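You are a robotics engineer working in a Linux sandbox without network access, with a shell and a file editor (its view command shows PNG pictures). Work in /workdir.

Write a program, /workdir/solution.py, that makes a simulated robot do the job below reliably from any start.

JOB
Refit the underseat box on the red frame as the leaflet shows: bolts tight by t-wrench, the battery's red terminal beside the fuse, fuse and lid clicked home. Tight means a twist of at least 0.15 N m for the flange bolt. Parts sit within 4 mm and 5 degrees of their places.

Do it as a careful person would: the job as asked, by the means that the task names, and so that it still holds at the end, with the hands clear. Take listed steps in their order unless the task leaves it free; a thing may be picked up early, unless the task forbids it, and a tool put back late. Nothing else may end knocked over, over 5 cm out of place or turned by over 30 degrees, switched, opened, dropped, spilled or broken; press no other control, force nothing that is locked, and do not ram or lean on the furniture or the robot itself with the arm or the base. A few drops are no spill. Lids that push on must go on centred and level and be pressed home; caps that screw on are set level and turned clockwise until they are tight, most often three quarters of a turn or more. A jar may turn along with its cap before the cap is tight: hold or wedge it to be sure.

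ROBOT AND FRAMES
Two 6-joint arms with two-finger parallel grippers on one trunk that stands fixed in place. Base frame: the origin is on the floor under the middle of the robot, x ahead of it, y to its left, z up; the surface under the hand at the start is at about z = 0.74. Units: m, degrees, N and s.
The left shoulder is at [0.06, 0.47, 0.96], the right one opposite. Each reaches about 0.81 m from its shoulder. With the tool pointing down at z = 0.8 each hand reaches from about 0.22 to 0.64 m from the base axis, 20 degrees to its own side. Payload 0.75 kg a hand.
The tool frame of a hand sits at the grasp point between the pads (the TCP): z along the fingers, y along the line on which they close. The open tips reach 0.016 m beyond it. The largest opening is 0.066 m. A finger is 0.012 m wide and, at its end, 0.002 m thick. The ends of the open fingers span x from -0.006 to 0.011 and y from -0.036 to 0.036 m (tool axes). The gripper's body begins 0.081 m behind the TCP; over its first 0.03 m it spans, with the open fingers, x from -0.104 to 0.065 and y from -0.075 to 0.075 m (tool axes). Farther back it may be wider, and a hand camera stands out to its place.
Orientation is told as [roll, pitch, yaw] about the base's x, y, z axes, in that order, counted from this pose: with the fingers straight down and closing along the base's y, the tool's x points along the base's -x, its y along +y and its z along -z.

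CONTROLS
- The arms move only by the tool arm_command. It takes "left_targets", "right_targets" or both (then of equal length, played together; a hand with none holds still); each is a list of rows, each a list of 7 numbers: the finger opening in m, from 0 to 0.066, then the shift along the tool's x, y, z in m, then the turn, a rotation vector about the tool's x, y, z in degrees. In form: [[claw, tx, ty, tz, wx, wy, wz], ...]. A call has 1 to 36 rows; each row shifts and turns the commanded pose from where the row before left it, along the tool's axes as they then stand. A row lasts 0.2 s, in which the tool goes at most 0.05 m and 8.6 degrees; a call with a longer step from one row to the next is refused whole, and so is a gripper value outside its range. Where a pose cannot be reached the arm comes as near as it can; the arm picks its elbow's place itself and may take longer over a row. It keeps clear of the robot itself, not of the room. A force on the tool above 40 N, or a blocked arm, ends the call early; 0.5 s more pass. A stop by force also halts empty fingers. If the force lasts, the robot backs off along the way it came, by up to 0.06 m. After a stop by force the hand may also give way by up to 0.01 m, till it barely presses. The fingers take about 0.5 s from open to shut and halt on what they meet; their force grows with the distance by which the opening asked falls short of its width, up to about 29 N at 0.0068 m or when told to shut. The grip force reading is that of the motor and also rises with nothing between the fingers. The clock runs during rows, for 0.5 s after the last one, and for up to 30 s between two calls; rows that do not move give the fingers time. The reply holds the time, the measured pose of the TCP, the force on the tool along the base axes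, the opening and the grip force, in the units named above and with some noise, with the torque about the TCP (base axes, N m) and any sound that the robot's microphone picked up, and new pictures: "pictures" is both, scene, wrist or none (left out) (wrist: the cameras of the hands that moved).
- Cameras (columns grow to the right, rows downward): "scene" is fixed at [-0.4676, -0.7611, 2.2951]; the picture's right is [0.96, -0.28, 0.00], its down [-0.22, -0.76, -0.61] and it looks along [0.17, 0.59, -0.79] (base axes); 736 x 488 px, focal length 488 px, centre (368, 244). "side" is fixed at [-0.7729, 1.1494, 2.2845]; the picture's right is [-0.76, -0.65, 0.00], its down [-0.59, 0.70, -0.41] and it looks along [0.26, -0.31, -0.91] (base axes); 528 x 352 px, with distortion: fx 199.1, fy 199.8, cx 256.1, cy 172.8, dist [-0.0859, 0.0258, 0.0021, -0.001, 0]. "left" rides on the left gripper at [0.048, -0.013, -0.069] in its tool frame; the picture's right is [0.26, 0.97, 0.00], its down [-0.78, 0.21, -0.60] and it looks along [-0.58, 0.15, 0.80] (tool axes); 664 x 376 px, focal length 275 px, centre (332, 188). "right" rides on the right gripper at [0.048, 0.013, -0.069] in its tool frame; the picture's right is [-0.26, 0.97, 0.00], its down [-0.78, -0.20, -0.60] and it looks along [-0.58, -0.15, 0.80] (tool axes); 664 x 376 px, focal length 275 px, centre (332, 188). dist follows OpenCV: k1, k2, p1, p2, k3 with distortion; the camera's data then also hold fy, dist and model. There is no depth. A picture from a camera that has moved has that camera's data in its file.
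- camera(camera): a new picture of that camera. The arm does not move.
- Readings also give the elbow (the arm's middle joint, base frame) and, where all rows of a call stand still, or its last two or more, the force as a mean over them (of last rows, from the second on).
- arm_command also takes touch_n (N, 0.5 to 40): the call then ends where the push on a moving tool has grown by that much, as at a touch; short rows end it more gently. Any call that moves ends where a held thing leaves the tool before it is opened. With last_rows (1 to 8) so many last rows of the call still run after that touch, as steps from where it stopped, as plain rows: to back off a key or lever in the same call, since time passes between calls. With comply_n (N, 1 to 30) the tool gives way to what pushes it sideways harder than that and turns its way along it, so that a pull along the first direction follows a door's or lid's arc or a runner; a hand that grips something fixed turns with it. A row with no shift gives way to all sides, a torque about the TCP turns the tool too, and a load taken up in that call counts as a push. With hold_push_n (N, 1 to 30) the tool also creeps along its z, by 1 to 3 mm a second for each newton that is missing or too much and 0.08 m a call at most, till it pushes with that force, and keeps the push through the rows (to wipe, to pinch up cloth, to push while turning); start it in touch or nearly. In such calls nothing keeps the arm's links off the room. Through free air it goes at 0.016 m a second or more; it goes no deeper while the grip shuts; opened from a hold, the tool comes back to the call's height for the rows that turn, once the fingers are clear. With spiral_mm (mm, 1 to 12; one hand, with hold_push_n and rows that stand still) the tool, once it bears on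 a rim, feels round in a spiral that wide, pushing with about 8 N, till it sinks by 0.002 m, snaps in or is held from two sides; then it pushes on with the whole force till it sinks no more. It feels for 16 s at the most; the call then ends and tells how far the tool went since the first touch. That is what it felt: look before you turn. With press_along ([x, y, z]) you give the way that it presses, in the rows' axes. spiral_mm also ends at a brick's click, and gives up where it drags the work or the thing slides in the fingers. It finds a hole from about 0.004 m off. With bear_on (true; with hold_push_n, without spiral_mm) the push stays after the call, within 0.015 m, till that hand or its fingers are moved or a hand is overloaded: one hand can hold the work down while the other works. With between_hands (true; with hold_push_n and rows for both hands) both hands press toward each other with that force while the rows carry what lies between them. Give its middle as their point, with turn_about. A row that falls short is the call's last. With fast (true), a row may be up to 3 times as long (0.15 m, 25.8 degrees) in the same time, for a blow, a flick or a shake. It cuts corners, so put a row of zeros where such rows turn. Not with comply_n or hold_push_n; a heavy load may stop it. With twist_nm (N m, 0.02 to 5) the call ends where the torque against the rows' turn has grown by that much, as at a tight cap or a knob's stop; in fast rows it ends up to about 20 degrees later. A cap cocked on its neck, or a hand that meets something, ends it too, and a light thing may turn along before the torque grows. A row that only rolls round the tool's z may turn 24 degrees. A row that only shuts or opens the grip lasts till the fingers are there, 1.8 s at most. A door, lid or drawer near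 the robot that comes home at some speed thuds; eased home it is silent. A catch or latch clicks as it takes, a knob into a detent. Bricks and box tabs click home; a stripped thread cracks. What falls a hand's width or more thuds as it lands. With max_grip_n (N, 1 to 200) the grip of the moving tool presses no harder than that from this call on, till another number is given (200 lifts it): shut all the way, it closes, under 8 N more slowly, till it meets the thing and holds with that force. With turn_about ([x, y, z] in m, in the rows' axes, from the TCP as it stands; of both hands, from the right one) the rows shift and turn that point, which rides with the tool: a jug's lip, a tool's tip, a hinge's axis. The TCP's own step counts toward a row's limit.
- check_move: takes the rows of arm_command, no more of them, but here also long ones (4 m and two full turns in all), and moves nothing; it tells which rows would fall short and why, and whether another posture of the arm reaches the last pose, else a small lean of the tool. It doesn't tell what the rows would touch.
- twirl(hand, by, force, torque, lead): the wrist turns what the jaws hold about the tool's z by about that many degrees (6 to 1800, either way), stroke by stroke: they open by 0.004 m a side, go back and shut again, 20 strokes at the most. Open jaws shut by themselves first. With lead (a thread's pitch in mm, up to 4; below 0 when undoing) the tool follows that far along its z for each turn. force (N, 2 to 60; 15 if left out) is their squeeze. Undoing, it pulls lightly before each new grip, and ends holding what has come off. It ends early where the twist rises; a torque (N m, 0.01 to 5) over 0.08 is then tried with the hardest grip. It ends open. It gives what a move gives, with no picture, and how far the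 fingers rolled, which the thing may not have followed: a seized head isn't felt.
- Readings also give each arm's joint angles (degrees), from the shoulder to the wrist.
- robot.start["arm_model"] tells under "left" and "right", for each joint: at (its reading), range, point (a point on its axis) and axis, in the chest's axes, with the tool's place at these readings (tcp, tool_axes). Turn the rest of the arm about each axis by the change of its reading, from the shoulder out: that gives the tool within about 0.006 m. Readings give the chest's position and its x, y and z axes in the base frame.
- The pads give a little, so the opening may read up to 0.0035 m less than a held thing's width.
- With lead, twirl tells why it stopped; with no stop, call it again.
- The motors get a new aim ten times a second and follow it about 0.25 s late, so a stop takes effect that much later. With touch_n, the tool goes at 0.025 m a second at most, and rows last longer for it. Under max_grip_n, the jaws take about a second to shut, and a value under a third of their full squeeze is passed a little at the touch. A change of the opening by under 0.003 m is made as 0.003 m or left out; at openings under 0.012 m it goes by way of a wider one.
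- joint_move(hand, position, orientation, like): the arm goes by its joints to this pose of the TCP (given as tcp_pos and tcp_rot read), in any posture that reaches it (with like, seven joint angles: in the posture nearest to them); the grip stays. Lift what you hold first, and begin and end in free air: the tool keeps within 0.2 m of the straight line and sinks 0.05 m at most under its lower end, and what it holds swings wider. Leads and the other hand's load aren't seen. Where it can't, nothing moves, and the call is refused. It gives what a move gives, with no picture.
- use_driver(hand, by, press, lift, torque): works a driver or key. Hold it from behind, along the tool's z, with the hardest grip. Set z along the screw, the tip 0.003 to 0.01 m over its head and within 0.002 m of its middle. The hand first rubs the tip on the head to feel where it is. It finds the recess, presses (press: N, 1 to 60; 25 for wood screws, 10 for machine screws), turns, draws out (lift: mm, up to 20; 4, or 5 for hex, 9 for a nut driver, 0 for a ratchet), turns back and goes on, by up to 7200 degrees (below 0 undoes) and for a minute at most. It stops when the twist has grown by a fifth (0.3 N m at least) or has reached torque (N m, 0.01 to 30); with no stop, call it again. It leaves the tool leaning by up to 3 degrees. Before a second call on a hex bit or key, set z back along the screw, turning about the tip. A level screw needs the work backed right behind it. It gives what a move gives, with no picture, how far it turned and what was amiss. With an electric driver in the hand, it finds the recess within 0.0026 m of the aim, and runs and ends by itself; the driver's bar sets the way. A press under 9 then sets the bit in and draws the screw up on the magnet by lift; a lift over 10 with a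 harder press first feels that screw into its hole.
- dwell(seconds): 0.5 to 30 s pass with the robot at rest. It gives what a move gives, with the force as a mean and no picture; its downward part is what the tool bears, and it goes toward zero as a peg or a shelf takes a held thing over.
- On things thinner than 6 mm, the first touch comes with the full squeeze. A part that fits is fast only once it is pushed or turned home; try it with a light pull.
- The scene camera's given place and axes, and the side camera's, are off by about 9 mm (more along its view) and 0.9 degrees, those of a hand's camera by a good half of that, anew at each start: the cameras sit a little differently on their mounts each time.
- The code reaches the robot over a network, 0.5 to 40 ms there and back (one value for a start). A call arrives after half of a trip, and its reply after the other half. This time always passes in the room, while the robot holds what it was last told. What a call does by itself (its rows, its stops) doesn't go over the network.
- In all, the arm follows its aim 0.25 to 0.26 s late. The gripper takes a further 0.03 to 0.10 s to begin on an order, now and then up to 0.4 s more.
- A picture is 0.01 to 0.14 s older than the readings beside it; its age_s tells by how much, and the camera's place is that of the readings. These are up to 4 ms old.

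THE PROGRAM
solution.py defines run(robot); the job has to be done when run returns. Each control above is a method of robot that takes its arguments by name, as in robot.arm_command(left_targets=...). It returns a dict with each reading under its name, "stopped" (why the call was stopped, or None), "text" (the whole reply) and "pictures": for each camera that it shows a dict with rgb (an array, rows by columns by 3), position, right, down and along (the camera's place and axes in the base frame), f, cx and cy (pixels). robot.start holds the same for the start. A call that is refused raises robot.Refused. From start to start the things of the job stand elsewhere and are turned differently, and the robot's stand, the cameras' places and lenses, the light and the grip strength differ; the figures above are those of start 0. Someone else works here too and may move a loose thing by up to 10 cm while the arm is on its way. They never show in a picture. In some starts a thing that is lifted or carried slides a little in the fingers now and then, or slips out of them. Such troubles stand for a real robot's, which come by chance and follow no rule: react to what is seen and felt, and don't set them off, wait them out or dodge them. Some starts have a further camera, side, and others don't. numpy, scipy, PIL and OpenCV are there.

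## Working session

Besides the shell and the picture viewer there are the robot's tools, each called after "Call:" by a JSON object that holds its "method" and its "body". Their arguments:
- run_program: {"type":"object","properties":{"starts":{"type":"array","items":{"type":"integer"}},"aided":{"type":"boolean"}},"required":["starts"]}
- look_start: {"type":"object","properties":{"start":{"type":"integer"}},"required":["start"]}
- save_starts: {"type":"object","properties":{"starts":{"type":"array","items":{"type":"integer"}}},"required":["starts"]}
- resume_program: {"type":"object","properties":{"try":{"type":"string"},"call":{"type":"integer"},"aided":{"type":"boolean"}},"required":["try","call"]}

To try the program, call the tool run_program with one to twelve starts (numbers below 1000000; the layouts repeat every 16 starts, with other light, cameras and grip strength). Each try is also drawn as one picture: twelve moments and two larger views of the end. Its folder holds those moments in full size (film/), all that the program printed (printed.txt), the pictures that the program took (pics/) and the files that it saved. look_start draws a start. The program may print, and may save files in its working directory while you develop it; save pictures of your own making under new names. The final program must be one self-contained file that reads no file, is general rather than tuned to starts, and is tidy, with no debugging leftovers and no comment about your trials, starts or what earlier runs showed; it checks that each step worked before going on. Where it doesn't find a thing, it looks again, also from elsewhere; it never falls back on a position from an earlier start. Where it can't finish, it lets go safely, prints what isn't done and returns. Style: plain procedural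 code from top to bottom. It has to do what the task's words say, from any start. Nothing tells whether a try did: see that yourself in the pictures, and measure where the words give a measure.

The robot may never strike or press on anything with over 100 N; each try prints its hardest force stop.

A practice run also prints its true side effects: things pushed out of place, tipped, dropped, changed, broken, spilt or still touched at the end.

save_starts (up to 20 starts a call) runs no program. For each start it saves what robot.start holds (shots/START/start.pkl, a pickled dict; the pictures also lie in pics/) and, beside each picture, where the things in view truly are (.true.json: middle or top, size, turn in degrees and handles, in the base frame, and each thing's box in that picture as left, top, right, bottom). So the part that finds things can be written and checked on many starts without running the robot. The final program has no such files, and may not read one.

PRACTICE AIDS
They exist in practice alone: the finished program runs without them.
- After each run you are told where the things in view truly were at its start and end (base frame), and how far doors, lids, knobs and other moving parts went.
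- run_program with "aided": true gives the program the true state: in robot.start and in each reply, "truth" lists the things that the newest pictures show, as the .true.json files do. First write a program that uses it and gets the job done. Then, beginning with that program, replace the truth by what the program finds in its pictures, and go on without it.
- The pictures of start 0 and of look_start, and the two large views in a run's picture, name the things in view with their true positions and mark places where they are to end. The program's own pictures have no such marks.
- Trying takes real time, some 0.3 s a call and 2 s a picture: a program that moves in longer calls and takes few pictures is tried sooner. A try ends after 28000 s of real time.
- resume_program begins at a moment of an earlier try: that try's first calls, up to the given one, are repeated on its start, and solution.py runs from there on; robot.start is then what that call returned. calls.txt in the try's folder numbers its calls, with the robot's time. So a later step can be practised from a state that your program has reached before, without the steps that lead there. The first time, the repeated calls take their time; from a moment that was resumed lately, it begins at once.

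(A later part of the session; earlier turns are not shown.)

```bash
cd /workdir && cat src/p5*.py src/p6*.py
```

```text
# -------------------------------------------------- the things, in millimetres

def mirrored(half):
    """The outline of a thing whose half at positive y is given from its low x to its high x."""
    return np.array([(x, -y) for x, y in half] + list(half)[::-1], float)


def both(part):
    return [part(1), part(-1)]


HOLES = np.array([(-181.7, -50), (-181.7, 50), (181.7, -85), (181.7, 85)])
PLATES = ((-199, -165), (-79, 79)), ((165, 199), (-114, 114))
PLATE_TOP, BOX_RISE, COLLAR_TOP = 118.8, 14, 110
FRAME = shape(8, *[prism(rectangle(*plate), 112, PLATE_TOP) for plate in PLATES],
              *both(lambda s: rod((-175, 78 * s, 100), (-10, 110 * s, 100), 9)),
              *both(lambda s: rod((-10, 110 * s, 100), (128, 123 * s, 100), 9)),
              *both(lambda s: rod((186, 119 * s, 10), (186, 119 * s, 100), 9)),
              *both(lambda s: rod((-188, 78 * s, 10), (-188, 78 * s, 100), 9)),
              *[marking(ring(3, 12, *hole), PLATE_TOP) for hole in HOLES])

RIM = mirrored([(-163.5, 52), (-159.4, 69.5), (-136, 78.4), (0.6, 101.6), (143, 115.6), (158, 109), (164.5, 93)])
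SOCKET = np.array([-70.8, -51.9, 73.6])
BOX = shape(5, marking(RIM, 109.4), marking(rectangle((-58, -53.5), (-86, 86)), 99.5),
            marking(rectangle((-161.5, -152.6), (-45, 45)), 99.5),
            marking([(-166, 65), (-196.5, 65), (-196.5, -65), (-166, -65)], 109.4, False),
            marking([(166, 100), (196.5, 100), (196.5, -100), (166, -100)], 109.4, False),
            marking(rectangle((-11.2, 11.2), (-14.3, 14.3)) + SOCKET[:2], SOCKET[2]),
            marking(rectangle((-8.6, 8.6), (-11.6, 11.6)) + SOCKET[:2], SOCKET[2]),
            *[marking(ring(r, 16, *hole), COLLAR_TOP) for hole in HOLES for r in (3.7, 8.9)])
THREAD = shape(1, marking(ring(2.9, 16), 0))
COLLAR = shape(1.5, marking(ring(3.7, 16), 0), marking(ring(8.9, 24), 0))
BOX_HULL = shape(20, *[marking(RIM * (1 - (109.4 - z) * np.array([4, 7]) / 1e4), z) for z in (0, 20, 42, 64, 86, 109.4)],
                 marking(rectangle((-196.5, -166), (-65, 65)), 104), marking(rectangle((166, 196.5), (-100, 100)), 104))
BATTERY = shape(4, prism(rectangle((-19, 19), (-56, 56)), 0, 85),
                marking(rectangle((-17, 7), (-55, -32.5)), 86.7), marking(rectangle((-17, 7), (32.5, 55)), 86.7))
LID_EDGE = mirrored([(-53.2, 52), (-48.5, 65), (-33.3, 71.8), (53, 86.2)])
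LID = shape(4, marking(LID_EDGE, 3), marking(rectangle((-42.7, 4), (-35.5, 35.5)), 3.3),
            marking([(-30.5, -35.5), (-30.5, 35.5)], 3.3, False), prism(rectangle((16, 26), (-25.5, 25.5)), 3, 15))
FUSE = shape(1.5, prism(rectangle((-7, 7), (-10, 10)), 0, 22), prism(rectangle((-7.8, 7.8), (-10.6, 10.6)), 22, 34))
BOLT = shape(1.5, prism(ring(5.77, 6), 1.3, 9), prism(ring(7, 24), 0, 1.3, True), prism(ring(2.5, 16), -10, 0, True))
BOLT_END = shape(1.5, prism(ring(7, 24), 0, 1.3, True), prism(ring(2.5, 16), -10, 0, True))
WRENCH = shape(4, prism(ring(8.2, 24), 0, 29, True), prism(ring(4.5, 24), 29, 155, True),
               rod((-90, 0, 159.5), (90, 0, 159.5), 4.5))
RACK = shape(4, prism(rectangle((-30, 30), (-105, 105)), 0, 7.7), prism(rectangle((-13, 13), (-88.5, 50.5)), 7.7, 21.5),
             *[marking(ring(2.4, 8, 0, y), 21.5) for y in (-73, -37, -1, 35)])
STAND_FLOOR, STAND_TOP, LEAFLET_SLOPE = 8, 57, 54
STAND = shape(3, prism(rectangle((-18, 18), (-18, 18)), 8, STAND_TOP), marking(ring(9.8, 24), STAND_TOP))
TRUNK = block(np.eye(4), (-250, 187), (-650, 650), (0, 855))
UNSEEN = [TRUNK, block(np.eye(4), (150, 900), (-900, 900), (0, 935)), block(np.eye(4), (720, 900), (-900, 900), (0, 1100)),
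          block(np.eye(4), (-600, 600), (-1200, -620), (0, 2000))]    # where the hands stay out until they have looked


def frame_blocks(T):
    tubes = [block(T @ pose(rz(turn * s), [0, 0.111 * s, 0]), xs, (-10, 10), (90, 110))
             for s in (1, -1) for turn, xs in ((11, (-200, 0)), (4.5, (0, 195)))]
    legs = [block(T @ shift(np.array([x, y * s, 0]) * MM), (-9, 9), (-9, 9), (0, 110))
            for s in (1, -1) for x, y in ((186, 119), (-188, 78))]
    plates = [block(T, *plate, (90, PLATE_TOP)) for plate in PLATES]
    return tubes + legs + plates + [block(T, (-205, 205), (-135, 135), (0, 10))]


def box_blocks(T):
    walls = []
    for a, b in zip(RIM, np.roll(RIM, -1, 0)):
        wall = T @ pose(rz(bearing(b - a)) @ rot(X, 4.5), np.r_[a, 109.4] * MM)
        walls.append(block(wall, (0, np.linalg.norm(b - a)), (0, 4), (-109.7, 0)))
    return walls + [block(T, (-197, -163), (-65, 65), (104, 110)), block(T, (164, 197), (-100, 100), (104, 110)),
                    block(T, (-58, -53.5), (-88, 88), (0, 99.5)), block(T, (-162, -152.6), (-45, 45), (90, 99.5)),
                    block(T, (-82, -58), (-66.2, -37.6), (0, SOCKET[2])), block(T, (-155, 155), (-70, 70), (0, 4.4))]


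def battery_blocks(T):
    return [block(T, (-19.5, 19.5), (-56.5, 56.5), (0, 85))] + both(
        lambda s: block(T @ shift(Y * 0.044 * s), (-11, 1), (-6, 6), (0, 94)))


def lid_blocks(T):
    return [block(T, (-53, 53), (-86, 86), (0, 3)), block(T, (16, 26), (-26, 26), (0, 19))]


def fuse_blocks(T):
    return [block(T, (-7.8, 7.8), (-10.6, 10.6), (0, 34))]


def bolt_blocks(T):
    return [block(T, (-7, 7), (-7, 7), (0, 9)), block(T, (-2.5, 2.5), (-2.5, 2.5), (-10, 0))]


def wrench_blocks(T):
    return [block(T, (-5, 5), (-5, 5), (0, 164)), block(T, (-8.2, 8.2), (-8.2, 8.2), (0, 29)),
            block(T, (-91, 91), (-5, 5), (154.5, 164.5))]


def stand_blocks(T):
    return [block(T, (-28, 28), (-32, 32), (0, 8)), block(T, (-18, 18), (-18, 18), (0, STAND_TOP))]


def rack_blocks(T):
    screws = [block(T @ shift(np.array([x, y, 0]) * MM), (-3, 3), (-3, 3), (0, 10.7))
              for x, y in product((-22.5, 22.5), (-96, 96))]
    return screws + [block(T, (-30, 30), (-105, 105), (0, 7.7)), block(T, (-13, 13), (-88.5, 50.5), (0, 21.5))]


# ------------------------------------------------ ways to hold and to move them

def tool_on(R, point, pad=PAD):
    """The pose of a tool that is turned by R and has its pads at a point."""
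    return pose(R, point - R @ pad)


def facing(direction, closing):
    """The turn of a tool that points along a direction and closes along another."""
    z = unit(direction)
    y = unit(closing - z * (z @ closing))
    return np.c_[np.cross(y, z), y, z]


def grips(point, closing, leans, width, gap, dislike=0.0, direction=-Z, seats=True):
    """Grips on a point of a thing (mm), leaning about the line on which the fingers close. The fingers
    read `width` on it and open by `gap` to take it; `seats` tells if it can be fitted in such a grip."""
    return [dict(tool=tool_on(facing(rot(closing, -lean) @ direction, s * closing), np.array(point) * MM),
                 width=width * MM, gap=gap * MM, dislike=dislike + 0.4 * (min(abs(lean), 60) / 45) ** 2, seats=seats)
            for lean in leans for s in (1, -1)]


def wall_grips(xs, depth):
    """Grips on the long walls of the box, `depth` under their rim."""
    found = []
    for x, side in product(xs, (1, -1)):
        y, beyond = np.interp([x, x + 1], *RIM[:len(RIM) // 2].T) * -1
        R = rz(bearing([1, beyond - y]) * side) @ rot(X, -4.5 * side)
        point = np.array([x, side * (y - 2), 109.4]) - depth * R[:, 2]
        found += grips(point, R[:, 1] * side, range(-30, 31, 10), 3.5, 30, abs(x - np.mean(xs)) / 40, -R[:, 2])
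    return found


LEANS = list(product([0], (0, -8, 8, -15, 15)))
SKEWS = list(product((0, -15, 15, -30, 30), (0, -12, 12)))
KIND = dict(
    frame=dict(model=FRAME, blocks=frame_blocks, centre=(0, 0, 110)),
    rack=dict(model=RACK, blocks=rack_blocks, centre=(0, 0, 10)),
    stand=dict(model=STAND, blocks=stand_blocks, centre=(0, 0, STAND_TOP)),
    wrench=dict(model=WRENCH, blocks=wrench_blocks, mass=0.19, centre=(0, 0, 120), rests=[np.eye(3)]),
    box=dict(model=BOX, hull=BOX_HULL, blocks=box_blocks, mass=0.5, centre=(0, 0, 50), rests=[np.eye(3)], rise=0.04,
             doubt=[1, 1, 1, 4, 1, 1], skews=[(0, 0)], grips=wall_grips((-12, 14, 40), 24)),
    battery=dict(model=BATTERY, blocks=battery_blocks, mass=0.45, centre=(0, 0, 42), rests=[np.eye(3)], rise=0.04,
                 doubt=[2, 1, 2, 2, 3, 2], skews=LEANS,
                 grips=grips((0, 0, 70), X, (-42, -35, -25, -12, 0, 12, 25, 35, 42), 38.5, 60)),
    lid=dict(model=LID, blocks=lid_blocks, mass=0.05, centre=(5, 0, 3), rests=[np.eye(3)], rise=0.04,
             doubt=[2, 1, 2, 2, 3, 2], skews=LEANS,
             grips=grips((21, 0, 11), X, (-42, -35, -25, -12, 0, 12, 25, 35, 42), 9, 26)),
    fuse=dict(model=FUSE, blocks=fuse_blocks, mass=0.01, centre=(0, 0, 17), rests=[ry(87), np.eye(3)], rise=0.035,
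              lies=[ry(87), ry(101), ry(73), ry(88) @ rz(90), ry(0), ry(180)], doubt=[1, 0.5, 1, 1, 4, 3], skews=SKEWS,
              grips=grips((0, 0, 28), Y, (-30, -20, -10, 0, 10, 20, 30), 20.5, 34)
              + grips((0, 0, 27), Y, (-43, 43), 20.5, 34, seats=False)
              + grips((0, 0, 24), Y, (-115, -90, -65, 65, 90, 115), 20.5, 34, seats=False)
              + grips((0, 0, 24), X, (-115, -90, -65, -43, 43, 65, 90, 115), 15, 28, 0.3, seats=False)
              + grips((0, 0, 17), Z, (-25, 0, 25), 33.5, 48, 1.5, X, False)
              + grips((0, 0, 17), Z, (-25, 0, 25), 33.5, 48, 1.5, -X, False)),
    bolt=dict(model=BOLT, blocks=bolt_blocks, mass=0.01, centre=(0, 0, 3), rests=[ry(106)], rise=0.035,
              lies=[ry(106) @ rz(30), ry(100), ry(65) @ rz(15), ry(180)],
              doubt=[0.7, 0.4, 0.7, 2, 4, 3], skews=SKEWS, held=BOLT_END,
              grips=grips((0, 0, 3.5), Y, (22, 35, 48, 55, 60, 63), 12.6, 24)[1::2]
              + grips((0, 0, 3.5), Y, (35, 50, 63, 80, 93, 106, 120, 137, 150), 12.6, 24, seats=False)
              + grips((0, 0, 3.5), Y, (65, 80, 93, 106, 120, 137, 150), 12.6, 19, 1, seats=False)
              + grips((0, 0, -7), Y, (80, 106, 128, 148), 4.3, 12, 1.5, seats=False)
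              + grips((0, 0, -0.5), Z, (-20, 0, 20), 18.5, 28, 2, X, False)))


def kind(name):
    return KIND[name.split()[0]]


def outline(name):
    points = kind(name).get('hull', kind(name)['model'])['points']
    return points[::len(points) // (500 if name == 'box' else 150) + 1]


def resting(model, R, place):
    """The pose of a shape that is turned by R and lies on the surface at `place`."""
    points = model['points'] @ R.T
    return pose(R, place - [*(points[:, :2].min(0) + points[:, :2].max(0)) / 2, min(points[:, 2].min(), 0)])


def effort(h, name, poses, grip, gap):
    """How awkward it is to lead a thing through some poses in a grip; infinite where it can't be done."""
    tools = [P @ grip['tool'] for P in poses]
    q = solve(h, tools[0], parked(h)) if abs(tools[0][2, 1]) < 0.3 and tools[0][2, 2] < -0.4 else None
    rest = None if q is None else trace(h, q, tools[1:])
    if rest is None:
        return np.inf
    room = least_room(h, [q] + rest, gap, (name, 'other arm', 'load'), 0.002)
    qs = np.array([q] + rest)
    stretch, straight_wrist = max(0, 40 - qs[:, 2].min()) / 15, max(0, 25 - np.abs(qs[:, 4]).min()) / 8
    crowded = max(0, 0.006 - room) / 0.002
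    return grip['dislike'] + stretch ** 2 + straight_wrist ** 2 + crowded ** 2 if room > 0.0005 else np.inf


def lifts(P, height):
    return [up(z) @ P for z in np.linspace(0.003, height, int(height / 0.04) + 2)]


def rest_places(name, near):
    """Poses in which a thing can be put down on the way: on the table and clear of the rest."""
    spots = NOW['spots'][distances(NOW['spots'], (name, 'table')) > 0.025]
    reach = np.array([np.linalg.norm(spots - SHOULDER[h], axis=1) for h in HANDS])
    room = np.minimum(distances(spots + 0.05 * Z, (name, 'table')), 0.09)
    wishes = [reach.max(0), np.linalg.norm(spots - near, axis=1), *np.abs(reach - 0.55)]
    places = []
    for R, yaw in product(kind(name)['rests'], range(0, 360, 20)):
        P = resting(kind(name)['model'], rz(yaw) @ R, np.zeros(3))
        points = at(P, outline(name))
        chosen = []
        for wish in wishes:
            order = np.argsort(wish - 3 * room + 0.2 * wishes[0])[:150]
            spot = next((s for s in spots[order] if distances(points + s, (name, 'table')).min() > 0.008), None)
            if spot is not None and all(np.linalg.norm(spot - other) > 0.05 for other in chosen):
                chosen.append(spot)
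        places += [shift(spot) @ P for spot in chosen]
    return places


def efforts(h, name, grip, endings, places):
    """The effort of fitting a thing by each of the endings in a grip, and of having it at each place."""
    return np.array([effort(h, name, way, grip, grip['width'] + 0.005) if grip['seats'] else np.inf for way in endings]
                    + [effort(h, name, lifts(P, kind(name)['rise']), grip, grip['gap']) for P in places])


def plan(name, P, endings, chance=0.0):
    """How to take a thing at P so that it gets to its place with the least effort, directly or by way of
    places where it is taken anew. Gives the hand, the grip, the tool's pose, those places and what is
    left to do from each. With no endings the thing only has to be put aside."""
    keys = [(h, grip) for h in HANDS for grip in kind(name)['grips']]
    places, n = rest_places(name, P[:3, 3]), len(endings)
    table = np.array([efforts(h, name, grip, endings, places) for h, grip in keys])
    left = np.r_[np.zeros(n), np.full(len(places), np.inf if n else 0)]
    for _ in range(3 if n else 0):
        left[n:] = (table[:, n:] + (table + left).min(1, keepdims=True)).min(0) + 3
    if name.startswith('bolt'):
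        P = pose(rz(bearing(P[:3, 2])) @ ry(slant(P[:3, 2])), P[:3, 3])
    spins = range(0, 360, 20) if name.startswith('bolt') and P[2, 2] < -0.9 else [0]
    options = []
    for (k, (h, grip)), spin, (yaw, lean) in product(enumerate(keys), spins, kind(name)['skews']):
        skew = abs(yaw) / 8 + abs(lean) / 5
        bound = (table[k] + left)[n if skew else 0:].min(initial=np.inf) + skew + RANDOM.uniform(0, chance)
        S = P @ pose(rz(spin))
        T = S @ grip['tool']
        S = about(at(T, PAD), rz(yaw) @ rot(np.cross(Z, T[:3, 1]), lean)) @ S
        options.append((bound, h, dict(grip, seats=grip['seats'] and not skew), S))
    best = (np.inf,)
    for bound, h, grip, S in sorted(options, key=lambda option: option[0]):
        if bound + grip['dislike'] < best[0]:
            total = bound + effort(h, name, lifts(S, kind(name)['rise']), grip, grip['gap'])
            best = min(best, (total, h, grip, S @ grip['tool']), key=lambda b: b[0])
    if np.isinf(best[0]):
        raise Failed('no hand can bring the %s to its place' % name)
    return (*best[1:], places, left)
```

```bash
cd /workdir && cat src/p8*.py src/p9_*.py 2>/dev/null || ls src
```

```text
# ------------------------------------------------------ taking and putting

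def lowest(h, T, gap, name, most=0.003):
    """The tool's pose T, raised just enough for the fingers to stay off what is around."""
    poses = [up(z) @ T for z in np.arange(0, most + 1e-6, 0.0005)]
    return max(poses, key=lambda U: min(distances(at(U, hand_points(gap)), (name,)).min(), 0.0005))


def go_above(h, T, height, gap=None):
    """Travel to a place above T, in the posture that also reaches T."""
    travel(h, solve(h, up(height) @ T, solve(h, T, parked(h), 1.5), 1.5), gap)


def pinch(h, T, gap):
    """Lower the tool to T with the fingers open by `gap`, shut them and give their opening."""
    line(h, up(0.008) @ T, gap, step=0.008)
    learn(h)
    settle(h, up(0.008) @ T, tolerance=0.0007, tries=4)
    line(h, T, step=0.003)
    settle(h, T, tolerance=0.001, tries=2)
    return grip(h, 0)


def carry(h, name, I):
    """Note that a hand holds a thing, whose pose in the tool frame is I."""
    K = kind(name)
    hold(h, name, at(I, outline(name)), K['mass'], at(I, np.array(K['centre']) * MM))
    ARM[h]['inside'] = I
    WORLD.pop(name, None)


def held(h):
    """The pose of the thing in a hand."""
    return here(h) @ ARM[h]['inside']


def check_hold(h):
    """Make sure that a hand still holds its thing, and see how it sits between the fingers."""
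    name, how = ARM[h]['thing'], ARM[h]['grip']
    if abs(opening(h) - how['width']) > 0.0015 + 0.2 * how['width'] or opening(h) < 0.001:
        raise Failed('the %s is not well in the hand' % name)
    if how['seats']:
        view = dict(snap(h), camera=ARM[h]['mount'])
        I, score = refine([view], kind(name).get('held', kind(name)['model']), ARM[h]['inside'], kind(name)['doubt'],
                          pivot=PAD)
        print('   hold', name, desc(inv(ARM[h]['inside']) @ I), round(score, 2), opening(h), NOW['is'](name, here(h) @ I))  # DBG
        if score > 0.15:
            carry(h, name, I)


def take(h, name, how, T):
    """Pick a thing up from where it is known to be, with the tool at T."""
    K, P = kind(name), PLACE[name]
    q = solve(h, up(K['rise']) @ T, solve(h, T, parked(h)), 1.5)
    travel(h, q, next((gap for gap in (0.066, 0.045) if clearance(h, q, gap) > 0.006), how['gap']))
    seen, score = refine([snap(h)], K['model'], P, [1.2, 1.2, 0.3, 0.3, 0.3, K['doubt'][5]], pull=0.005)
    print('   pre', name, h, desc(T), ((seen - P)[:3, 3] * 1000).round(1), round(score, 2), NOW['is'](name, seen))  # DBG
    if score < 0.1:
        raise Failed('the %s is not where it was' % name)
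    T = seen @ inv(P) @ T
    put(name, seen)
    if pinch(h, lowest(h, T, how['gap'], name), how['gap']) < 0.001:
        NOW['missed'].append(middle(name))
        raise Failed('the fingers missed the %s' % name)
    ARM[h]['grip'] = how
    carry(h, name, shift((inv(here(h)) @ T)[:3, 3] * [1, 0, 1]) @ inv(how['tool']))
    line(h, up(K['rise']) @ T, step=0.008)
    check_hold(h)


def let_go(h, gap, rise):
    """Open the fingers and raise the hand."""
    hold(h)
    follow(h, [joints(h)], gap)
    line(h, up(rise) @ goal(h), step=0.008)


def put_down(h, P):
    name, gap = ARM[h]['thing'], ARM[h]['grip']['gap']
    T, rise = lowest(h, P @ inv(ARM[h]['inside']), gap, name), kind(name)['rise']
    print('   put down', name, desc(P))  # DBG
    go_above(h, T, rise)
    line(h, T, step=0.005)
    put(name, P)
    let_go(h, gap, rise)


def ways_on(h, endings, places, left):
    """The effort of each way to go on with the thing in a hand: as it is seen to sit there, else as it was meant to."""
    name, how = ARM[h]['thing'], ARM[h]['grip']
    for tool in (inv(ARM[h]['inside']), how['tool']):
        costs = efforts(h, name, dict(how, tool=tool), endings, places) + left
        if np.isfinite(costs.min(initial=np.inf)):
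            return costs
    raise Failed('there is no place for the %s' % name)


def fetch(name, endings):
    """Bring a thing above its place, in a grip in which it can be fitted there; gives the hand and the
    ending that it can take. With no endings, the thing is put aside."""
    for leg in range(6):
        locate(name)
        h, how, T, places, left = plan(name, PLACE[name], endings, NOW['chance'])
        park(OTHER[h])
        take(h, name, how, T)
        k = ways_on(h, endings, places, left).argmin()
        if k < len(endings):
            go_above(h, endings[k][0] @ inv(ARM[h]['inside']), (endings[k][-1] - endings[k][0])[2, 3])
            check_hold(h)
            return h, endings[k]
        put_down(h, places[k - len(endings)])
        if not endings:
            return None
    raise Failed('the %s could not be brought into a good grip' % name)


def enter(h, P, mouth, entry, play, lever, check):
    """Lower the held thing toward P and by `entry` into an opening whose mouth is `mouth` above P.
    Where it lands on the rim, try again beside that place. Gives the tool's pose that takes it on to P."""
    ahead = unit((P @ inv(ARM[h]['inside']))[:3, :3] @ (Z - X) * [1, 1, 0] + 1e-9)
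    beside = np.cross(Z, ahead)
    for a, b in sorted(product(range(-2, 3), repeat=2), key=lambda ab: np.hypot(ab[0], 1.1 * ab[1]))[:13]:
        I = ARM[h]['inside']
        T = shift((a * ahead + b * beside) * play) @ P @ inv(I)
        line(h, up(mouth + 0.004) @ T, step=0.008)
        learn(h)
        settle(h, up(mouth + 0.003) @ T, I[:3, 3], 0.3 * play + 0.0001, lever, 6)
        line(h, up(mouth - entry) @ T, step=0.003)
        print('   enter', a, b, desc(inv(P) @ held(h)), NOW['spy'](h))  # DBG
        if held(h)[2, 3] < P[2, 3] + mouth - 0.35 * entry:
            return shift((here(h) - T)[:3, 3] * [1, 1, 0]) @ T
        line(h, up(mouth + 0.008) @ T, step=0.004)
        check(h)
    raise Failed('the %s does not go in' % ARM[h]['thing'])
p1.py
p2.py
p3.py
p4.py
p5.py
p6.py
p7.py
p7a.py
p7b.py
p7c.py
p8.py
p9.py
p9a.py
p9b.py
```

```bash
cd /workdir && cat src/p9.py src/p9b.py
```

```text
# ------------------------------------------------------ the box and its parts

def hole(name, n, height):
    return at(PLACE[name], np.r_[HOLES[n], height] * MM)


def see_ring(views, model, point):
    """The middle of a hole or collar that is expected at a point."""
    T, score = refine(views, model, shift(point), [2, 2, 0.7, 0, 0, 0], (3, 2, 2, 1, 1, 0, 0, 0))
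    print('   ring', ((T[:3, 3] - point) * 1000).round(1), round(score, 2))  # DBG
    if score < 0.15:
        raise Failed('a hole for a bolt is not seen')
    return T[:3, 3]


def see_box(x):
    """Look at the part of the box around x (mm), and note where the box is as seen from there."""
    views = look(at(PLACE['box'], np.array([x, 0, 105]) * MM), 0.2, 3, ('box', 'frame', 'battery'), (0, 40))
    B, score = refine(views, BOX, PLACE['box'], [2, 2, 1, 0.3, 0.2, 0.5])
    print('   box', desc(B), round(score, 2), NOW['is']('box', B))  # DBG
    if score < SURE:
        raise Failed('the box is not seen on the frame')
    put('box', B)


def fit_box():
    """Clear the frame, note where two of its holes are, and lower the box into it."""
    seat = level(PLACE['frame']) @ up(BOX_RISE * MM)
    for name in ['fuse'] + BOLTS:
        if name in WORLD and cv2.pointPolygonTest(np.float32(RIM), at(inv(seat), middle(name))[:2] / MM, True) > -45:
            fetch(name, [])
    for n in {0, 2} - set(THREADS):
        views = look(hole('frame', n, PLATE_TOP), 0.15, 3, ('frame',), (0, 35))
        THREADS[n] = see_ring(views, THREAD, hole('frame', n, PLATE_TOP)), views
    first, second = THREADS[0][0], THREADS[2][0]
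    R = rz(bearing(second - first) - bearing(HOLES[2] - HOLES[0]))
    seat = pose(R, (first + second) / 2 - R @ np.r_[(HOLES[0] + HOLES[2]) / 2, PLATE_TOP - BOX_RISE] * MM)
    h, _ = fetch('box', [lifts(up(0.02) @ seat, 0.125)])
    T = seat @ inv(ARM[h]['inside'])
    line(h, up(0.03) @ T, step=0.008)
    settle(h, up(0.03) @ T, ARM[h]['centre'], 0.0015, 0.15, 4)
    line(h, up(0.006) @ T, step=0.004)
    put('box', seat)
    let_go(h, 0.012, 0.06)
    see_box(0)
    if apart(PLACE['box'], seat) > 0.006 or angle(PLACE['box'], seat) > 2:
        raise Failed('the box does not sit on the frame')
    FITTED.add('box')


def collar_error(n):
    """How far the n-th collar has to move to be over its hole, as seen from where the hole was seen."""
    thread, views = THREADS[n]
    park(OTHER[views[0]['hand']])
    above = thread + (COLLAR_TOP + BOX_RISE - PLATE_TOP) * MM * Z
    return (above - see_ring([look_again(view) for view in views], COLLAR, above)) * [1, 1, 0]


def drag_box(end, by):
    """Take the wall of the box near one of its ends, and shift it a little."""
    options = [(effort(h, 'box', lifts(PLACE['box'], 0.03), how, 0.014), h, how)
               for h in HANDS for how in wall_grips((105 * end, 120 * end), 4)]
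    cost, h, how = min(options, key=lambda option: option[0])
    if np.isinf(cost):
        raise Failed('no hand reaches the end of the box')
    park(OTHER[h])
    T = PLACE['box'] @ how['tool']
    go_above(h, T, 0.03, 0.014)
    pinch(h, T, 0.014)
    slide = ((here(h) - T)[:3, 3] @ T[:3, 1]) * T[:3, 1]
    settle(h, shift((by - slide) * [1, 1, 0]) @ here(h), tolerance=0.0004, tries=5)
    let_go(h, 0.014, 0.03)


def line_up_box():
    """Bring the collars of the box over the frame's holes."""
    for attempt in range(8):
        errors = {np.sign(HOLES[n][0]): collar_error(n) for n in THREADS}
        print('   line up', {k: (e * 1000).round(1) for k, e in errors.items()})  # DBG
        end = max(errors, key=lambda end: np.linalg.norm(errors[end]))
        if np.linalg.norm(errors[end]) < 0.0011 + 0.00015 * attempt:
            return
        see_box(140 * end)
        drag_box(end, 0.85 * errors[end])
    raise Failed('the box could not be lined up with the holes')


def start_bolt(n):
    """Set a bolt into the n-th hole and give it a first turn with the fingers."""
    name = BOLTS[n]
    collar = hole('box', n, COLLAR_TOP)
    seat = shift(see_ring(look(collar, 0.15, 3, ('box', 'frame'), (0, 40)), COLLAR, collar) + 0.0048 * Z)
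    endings = [[up(z) @ seat @ pose(rz(yaw - turn)) for z, turn in ((0, 0), (0, 20), (0, 40), (0.03, 40), (0.03, 0))]
               for yaw in range(0, 360, 15)]
    h, way = fetch(name, endings)
    T = enter(h, way[0], 0.0052, 0.0065, 0.0012, 0.012, check_hold)
    foot = at(T, ARM[h]['inside'][:3, 3])
    qs = trace(h, ARM[h]['q'], [up(-0.003) @ about(foot, rz(-turn)) @ T for turn in range(5, 41, 5)])
    if qs is None or not follow(h, qs):
        raise Failed('the %s cannot be turned' % name)
    print('   turned', desc(inv(seat) @ held(h)), NOW['spy'](h))  # DBG
    put(name, seat)
    let_go(h, 0.022, 0.03)
    views = look(middle(name), 0.13, 2, (name, 'box'), (25, 60))
    P, score = max((refine(views, BOLT, seat @ pose(rz(yaw)), [1, 1, 1, 3, 3, 8], solids=WORLD['box'])
                    for yaw in (0, 20, 40)), key=lambda fit: fit[1])
    print('   started', desc(inv(seat) @ P), round(score, 2), NOW['is'](name, P))  # DBG
    if score < 0.12 or slant(P[:3, 2]) > 8 or P[2, 3] > seat[2, 3] + 0.003:
        raise Failed('the %s does not stand in its hole' % name)
    put(name, pose(rz(bearing(P[:3, 0])), P[:3, 3]))
    FITTED.add(name)


def press_home(h, T, most):
    """Push the held thing down beyond T, a little more each time, until it is heard to click."""
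    clicks = NOW['clicks']
    for depth in np.arange(0, most, 0.004):
        line(h, up(-depth) @ T, step=0.003)
        print('   press', depth, desc(held(h)), NOW['read'][h + '_wrist_force'])  # DBG
        if NOW['clicks'] > clicks:
            return
    raise Failed('the %s does not click home' % ARM[h]['thing'])


def fit_battery():
    """The battery's red terminal is at its low y, as is the fuse in the box."""
    see_box(-110)
    seat = PLACE['box'] @ shift(np.array([-111.9, 0, 4.4]) * MM)
    h, _ = fetch('battery', [lifts(up(0.015) @ seat, 0.1)])
    T = enter(h, seat, 0.0296, 0.006, 0.002, 0.04, check_hold)
    low = next((z for z in (0.002, 0.005, 0.008, 0.012)
                if least_room(h, straight(h, ARM[h]['q'], up(z) @ T), 0.044, ('load',), 0.002) > 0.001), 0.015)
    line(h, up(low) @ T, step=0.004)
    print('   lowered', low, desc(inv(seat) @ held(h)), NOW['spy'](h))  # DBG
    put('battery', seat)
    let_go(h, 0.046, 0.05)
    views = look(middle('battery') + 0.045 * Z, 0.2, 2, ('box', 'battery'))
    P, score = refine(views, BATTERY, seat, [2, 2, 3, 2, 2, 2], solids=WORLD['box'])
    print('   fitted', desc(inv(seat) @ P), round(score, 2), NOW['is']('battery', P))  # DBG
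    if score < 0.15 or apart(P, seat) > 0.004 or angle(P, seat) > 4:
        raise Failed('the battery does not sit in its well')
    FITTED.add('battery')


def fit_fuse():
    see_box(SOCKET[0])
    h, way = fetch('fuse', [lifts(PLACE['box'] @ pose(rz(yaw), (SOCKET - 14 * Z) * MM), 0.06) for yaw in (0, 180)])
    seat = up(-0.003) @ way[0]
    press_home(h, enter(h, seat, 0.014, 0.007, 0.0016, 0.015, check_hold), 0.028)
    put('fuse', seat)
    FITTED.add('fuse')
    let_go(h, 0.03, 0.06)


def fit_lid():
    see_box(-107)
    seat = PLACE['box'] @ shift(np.array([-107, 0, 99.5]) * MM)
    h, _ = fetch('lid', [lifts(seat, 0.04)])
    I = ARM[h]['inside']
    line(h, up(0.014) @ seat @ inv(I), step=0.008)
    learn(h)
    settle(h, up(0.013) @ seat @ inv(I), I[:3, 3], 0.0005, 0.06)
    press_home(h, seat @ inv(I), 0.024)
    put('lid', seat)
    FITTED.add('lid')
    let_go(h, 0.026, 0.04)


# ------------------------------------------------------------------ the job

def recover():
    """After a mishap: put down what is held, or note where it was lost, and get the hands clear."""
    for name in ('unseen', 'astray'):
        WORLD.pop(name, None)
    for h in HANDS:
        name = ARM[h]['thing']
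        if name and opening(h) < 0.0015:
            PLACE[name] = up(NOW['table'] - held(h)[2, 3]) @ held(h)
            hold(h)
        elif name and name != 'wrench':
            line(h, up(0.03) @ goal(h), step=0.008)
            places = rest_places(name, held(h)[:3, 3])
            put_down(h, places[ways_on(h, [], places, 0).argmin()])
        if not ARM[h]['thing']:
            grip(h, min(opening(h) + 0.012, 0.066))
            park(h)


STEPS = [('finding the things', explore, ()), ('the box on the frame', fit_box, ()),
         ('lining up the box', line_up_box, ()),
         *[('starting %s' % name, start_bolt, (n,)) for n, name in enumerate(BOLTS)],
         *[('tightening %s' % name, tighten, (n,)) for n, name in enumerate(BOLTS)],
         ('the wrench back in its stand', return_wrench, ()),
         ('the battery', fit_battery, ()), ('the fuse', fit_fuse, ()), ('the lid', fit_lid, ())]


def do(step, arguments):
    """Do a step, trying again after a mishap; tells if it got done."""
    for attempt in range(5):
        NOW['chance'] = attempt
        try:
            if attempt:
                recover()
            step(*arguments)
            return True
        except (Failed, NOW['robot'].Refused) as trouble:
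            print('Trouble:', trouble)
    return False


def run(robot):
    begin(robot)
    left = list(STEPS)
    while left and do(*left[0][1:]):
        left.pop(0)
    do(recover, ())
    print('Not done: ' + ', '.join(what for what, _, _ in left) if left else 'Done.')
```

```bash
cd /workdir && cat src/p9a.py
```

```text
# --------------------------------------------------------------- the wrench

SHAFT = {'left': (0.113, 0.0047), 'right': (0.083, 0.0047)}    # a grip's height up the shaft, and the shaft's tool z
BAR = 0.1595, 0.022                                            # the same for the grip along the bar
TWIST = 0.28                                                   # N m; a bolt is tight from 0.15 on


def beside(W, azimuth, height, depth):
    """The pose of a level tool that points along an azimuth and has the wrench at W between its fingers."""
    return W @ tool_on(pointing(azimuth - bearing(W[:3, 0]), 90), Z * height, np.array([PAD[0], 0, depth]))


def over(h, point, azimuth):
    """The tool's pose that holds the wrench upright on a point while it points along an azimuth."""
    T = inv(ARM[h]['inside'])
    return pose(rz(azimuth - bearing(T[:3, 2])), point) @ T


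def sweep(h, point, *where):
    """The lowest and the highest azimuth between which a hand can swing round the wrench on a point."""
    radial, ends = bearing(point - SHOULDER[h]), []
    for way in (-1, 1):
        q, reached = parked(h), 0
        for turn in range(0, 60, 3):
            q = solve(h, beside(shift(point), radial + way * turn, *where), q, 4)
            if q is None or clearance(h, q, 0.066, ('wrench', 'load', 'other arm')) < 0.004:
                break
            reached = turn
        ends.append(radial + way * reached)
    return ends


def swing(h, point, azimuth, gap=None, **options):
    """Turn the tool about the upright line through a point until it points along an azimuth."""
    T = goal(h)
    by = wrap(azimuth - bearing(T[:3, 2]))
    qs = trace(h, ARM[h]['q'], [about(point, rz(turn)) @ T for turn in np.linspace(0, by, int(abs(by) / 6) + 2)[1:]])
    if qs is None:
        raise Failed('the %s hand cannot swing the wrench' % h)
    return follow(h, qs, gap, **options)


def see_wrench(views, W, spread):
    """The wrench's pose near W, with its bar turned any way."""
    yaws = np.arange(-90, 90, 6)
    scores = [edge_scores(views, WRENCH, W @ pose(rz(yaw)), np.zeros((1, 6)), 3)[0][0] for yaw in yaws]
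    W, score = max((refine(views, WRENCH, W @ pose(rz(yaw)), spread, (3, 2, 1, 1, 0, 0))
                    for yaw in yaws[np.argsort(scores)[-3:]]), key=lambda fit: fit[1])
    print('   wrench', desc(W), round(score, 2), NOW['is']('wrench', W))  # DBG
    if score < 0.1:
        raise Failed('the wrench is not seen')
    return W


def check_wrench(h):
    """See with both hands' cameras how the wrench sits in one of them."""
    if not 0.004 < opening(h) < 0.012:
        raise Failed('the wrench is not in the hand')
    views = [snap(h)] + look(at(held(h), 0.08 * Z), 0.24, 1, (), (60, 95), OTHER[h])
    carry(h, 'wrench', inv(here(h)) @ see_wrench(views, held(h), [1.5, 1.5, 2, 1.5, 1.5, 4]))
    park(OTHER[h])


def grasp_shaft(h):
    """Shut the fingers, which are round the shaft, on the wrench."""
    if not 0.004 < grip(h, 0) < 0.012:
        raise Failed('the fingers missed the wrench')
    I = inv(here(h)) @ PLACE['wrench']
    shaft = at(I, SHAFT[h][0] * Z)
    carry(h, 'wrench', shift(-shaft[1] * Y) @ about(shaft, rz(wrap(180 - bearing(I[:3, 2])))) @ I)


def reach_wrench(h, azimuth):
    """Come to the upright wrench from the side, and take it by its shaft."""
    T = beside(PLACE['wrench'], azimuth, *SHAFT[h])
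    travel(h, solve(h, T @ up(-0.06), solve(h, T, parked(h)), 1.5), 0.066)
    put('wrench', see_wrench([snap(h)], PLACE['wrench'], [1, 1, 0.5, 0.5, 0.5, 4]))
    T = beside(PLACE['wrench'], azimuth, *SHAFT[h])
    line(h, T, 0.026, step=0.008)
    learn(h)
    settle(h, T, tolerance=0.001, lever=0.05, tries=4)
    grasp_shaft(h)


def leave_wrench(h):
    """Open the fingers and back away from the upright wrench."""
    put('wrench', held(h))
    hold(h)
    follow(h, [joints(h)], 0.026)
    line(h, goal(h) @ up(-0.06), step=0.01)


def best_azimuth(h, point):
    """The azimuth from which a hand best comes to the wrench on a point, and lifts it from there."""
    def cost(azimuth):
        T = beside(shift(point), azimuth, *SHAFT[h])
        q = solve(h, T, parked(h), 6)
        way = None if q is None else trace(h, q, [T @ up(-0.03), T @ up(-0.06), T @ up(-0.03), up(0.03) @ T, up(0.07) @ T])
        room = least_room(h, way, 0.066, ('wrench', 'load', 'other arm'))
        return abs(azimuth - radial) - 5000 * min(room, 0.02) + 3 * max(0, 30 - abs(0 if q is None else q[4]))

    radial = bearing(point - SHOULDER[h])
    return min(radial + np.arange(-100, 101, 10), key=cost)


def get_wrench(h):
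    """Have the wrench in a hand: from where it stands, and by way of the other hand if that is nearer to it."""
    if all(ARM[g]['thing'] != 'wrench' for g in HANDS):
        views = look(middle('wrench'), 0.22, 3, ('wrench',), (20, 70))
        put('wrench', see_wrench(views, PLACE['wrench'], [1.5, 1.5, 1, 1, 1, 4]))
        point = PLACE['wrench'][:3, 3]
        if apart(PLACE['stand'], PLACE['wrench']) < 0.02:
            put('stand', refine(views, STAND, PLACE['stand'], [1.5, 1.5, 0.5, 0, 0, 1], solids=WORLD['wrench'])[0])
            print('   stand', desc(PLACE['stand']))  # DBG
        g = 'left' if point[1] > 0 else 'right'
        reach_wrench(g, best_azimuth(g, point))
        line(g, up(0.07) @ goal(g), step=0.008)
    g = OTHER[h]
    if ARM[g]['thing'] == 'wrench':
        point = np.array([0.36, 0, PLACE['box'][2, 3] + 0.15])
        travel(g, solve(g, over(g, point, -65 * SIDE[g]), parked(g)))
        check_wrench(g)
        put('wrench', held(g))
        reach_wrench(h, -65 * SIDE[h])
        leave_wrench(g)
        del WORLD['wrench']
        park(g)


def engage(h, top, low, high):
    """Set the socket on the head of a bolt, and turn it until it sinks."""
    start = min(high, (low + high) / 2 + 40)
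    for offset in [(0, 0), *ring(2, 4), *ring(3.2, 6)]:
        point = top + np.r_[offset, 0] * MM
        T = over(h, point, start)
        line(h, up(0.005) @ T, step=0.008)
        learn(h)
        settle(h, up(0.004) @ T, ARM[h]['inside'][:3, 3], 0.0006, 0.03, 5)
        print('   hover', ((held(h)[:3, 3] - top) * 1000).round(1), NOW['spy'](h))  # DBG
        line(h, up(-0.008) @ T, step=0.003)
        swing(h, point, max(low, start - 80))
        print('   engage', ((held(h)[:3, 3] - top) * 1000).round(1), NOW['spy'](h))  # DBG
        if held(h)[2, 3] < top[2] - 0.0035:
            put('wrench', pose(rz(bearing(held(h)[:3, 0])), np.r_[top[:2], held(h)[2, 3]]))
            return hold(h)
        line(h, up(0.02) @ goal(h), step=0.005)
        swing(h, point, start)
    raise Failed('the wrench does not go onto the bolt')


def see_bar(h):
    """Open the hand wide and see how far the wrench on the bolt has been turned clockwise (0 to 180 degrees)."""
    grip(h, 0.066)
    before = PLACE['wrench']
    yaw = bearing(see_wrench([snap(h)], before, [1, 1, 1, 1, 1, 3])[:3, 0])
    put('wrench', pose(rz(yaw), before[:3, 3]))
    return (bearing(before[:3, 0]) - yaw + 25) % 180 - 25


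def run_down(h, low, high):
    """Spin the wrench by its shaft, stroke by stroke, until it slips in the fingers."""
    point = PLACE['wrench'][:3, 3]
    see_bar(h)
    for stroke in range(40):
        line(h, beside(PLACE['wrench'], bearing(goal(h)[:3, 2]), *SHAFT[h]))
        swing(h, point, high, 0.026)
        learn(h)
        grip(h, 0)
        swing(h, point, low)
        gap = opening(h)  # DBG
        turned = see_bar(h)
        print('   stroke', stroke, round(turned), round(high - low), gap)  # DBG
        if turned < 0.75 * (high - low):
            return
    raise Failed('the bolt does not seat')


def pull_bar(h, azimuth, low):
    """Take the wrench along its bar and turn it toward `low`; tells if the twist came to be enough."""
    point = PLACE['wrench'][:3, 3]
    T = beside(PLACE['wrench'], azimuth, *BAR)
    swing(h, point, azimuth, 0.066)
    line(h, up(SHAFT[h][0] - BAR[0]) @ T)
    line(h, T, step=0.01)
    learn(h)
    settle(h, T, tolerance=0.001, lever=0.05, tries=3)
    if not 0.006 < grip(h, 0) < 0.012:
        raise Failed('the fingers missed the bar')
    ran = swing(h, point, low, twist_nm=TWIST)
    print('   pulled', ran, round(azimuth - bearing(here(h)[:3, 2])), round(azimuth - low), opening(h), NOW['read'][h + '_ft_torque'])  # DBG
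    follow(h, [joints(h)], 0.066)
    line(h, beside(PLACE['wrench'], bearing(goal(h)[:3, 2]), SHAFT[h][0], BAR[1]), step=0.01)
    line(h, beside(PLACE['wrench'], bearing(goal(h)[:3, 2]), *SHAFT[h]))
    see_bar(h)
    return not ran


def lift_wrench(h, azimuth):
    """Take the wrench by its shaft and lift it off the bolt."""
    swing(h, PLACE['wrench'][:3, 3], azimuth, 0.026)
    learn(h)
    settle(h, beside(PLACE['wrench'], azimuth, *SHAFT[h]), tolerance=0.001, lever=0.05, tries=3)
    grasp_shaft(h)
    line(h, up(0.035) @ goal(h), step=0.005)


def tighten(n):
    """Run the n-th bolt down with the wrench, and tighten it by the bar."""
    name = BOLTS[n]
    h = 'left' if PLACE[name][1, 3] > PLACE['box'][1, 3] else 'right'
    get_wrench(h)
    top = at(PLACE[name], 0.009 * Z)
    low, high = sweep(h, top - 0.009 * Z, *SHAFT[h])
    bar_low, bar_high = sweep(h, top - 0.01 * Z, *BAR)
    print('   sweep', low, high, bar_low, bar_high)  # DBG
    bar_low, bar_high = max(low, bar_low), min(high, bar_high)
    go_above(h, over(h, top, min(high, (low + high) / 2 + 40)), 0.03)
    check_wrench(h)
    engage(h, top, low, high)
    run_down(h, low, high)
    top = at(PLACE['box'], np.r_[HOLES[n], COLLAR_TOP + 9] * MM) * Z + top * [1, 1, 0]
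    put('wrench', pose(PLACE['wrench'][:3, :3], top - 0.0075 * Z))
    for attempt in range(8):
        azimuth = bar_low + (bearing(PLACE['wrench'][:3, 0]) - bar_low) % 180
        if not bar_low + 35 < azimuth < bar_high:
            turn = -60 if azimuth - 60 > bar_low + 35 else 60
            lift_wrench(h, (low + high - turn) / 2)
            swing(h, top, (low + high + turn) / 2)
            engage(h, top, (low + high + turn) / 2 - 12, (low + high + turn) / 2 + 4)
            see_bar(h)
        elif pull_bar(h, azimuth, max(bar_low, azimuth - 60)):
            lift_wrench(h, (low + high) / 2)
            return
    raise Failed('the %s does not get tight' % name)


def return_wrench():
    h = 'left' if PLACE['stand'][1, 3] > 0 else 'right'
    get_wrench(h)
    point = at(PLACE['stand'], STAND_FLOOR * MM * Z)
    T = over(h, point, best_azimuth(h, point))
    go_above(h, T, 0.07)
    check_wrench(h)
    P = over(h, point, bearing(T[:3, 2])) @ ARM[h]['inside']
    T = enter(h, P, (STAND_TOP - STAND_FLOOR) * MM, 0.008, 0.0016, 0.1, check_wrench)
    line(h, up(0.001) @ T, step=0.006)
    print('   in stand', desc(inv(P) @ held(h)), NOW['spy'](h))  # DBG
    leave_wrench(h)
    W = see_wrench([snap(h)], P, [1, 1, 2, 1.5, 1.5, 3])
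    if W[2, 3] > point[2] + 0.01:
        raise Failed('the wrench does not stand in its stand')
```

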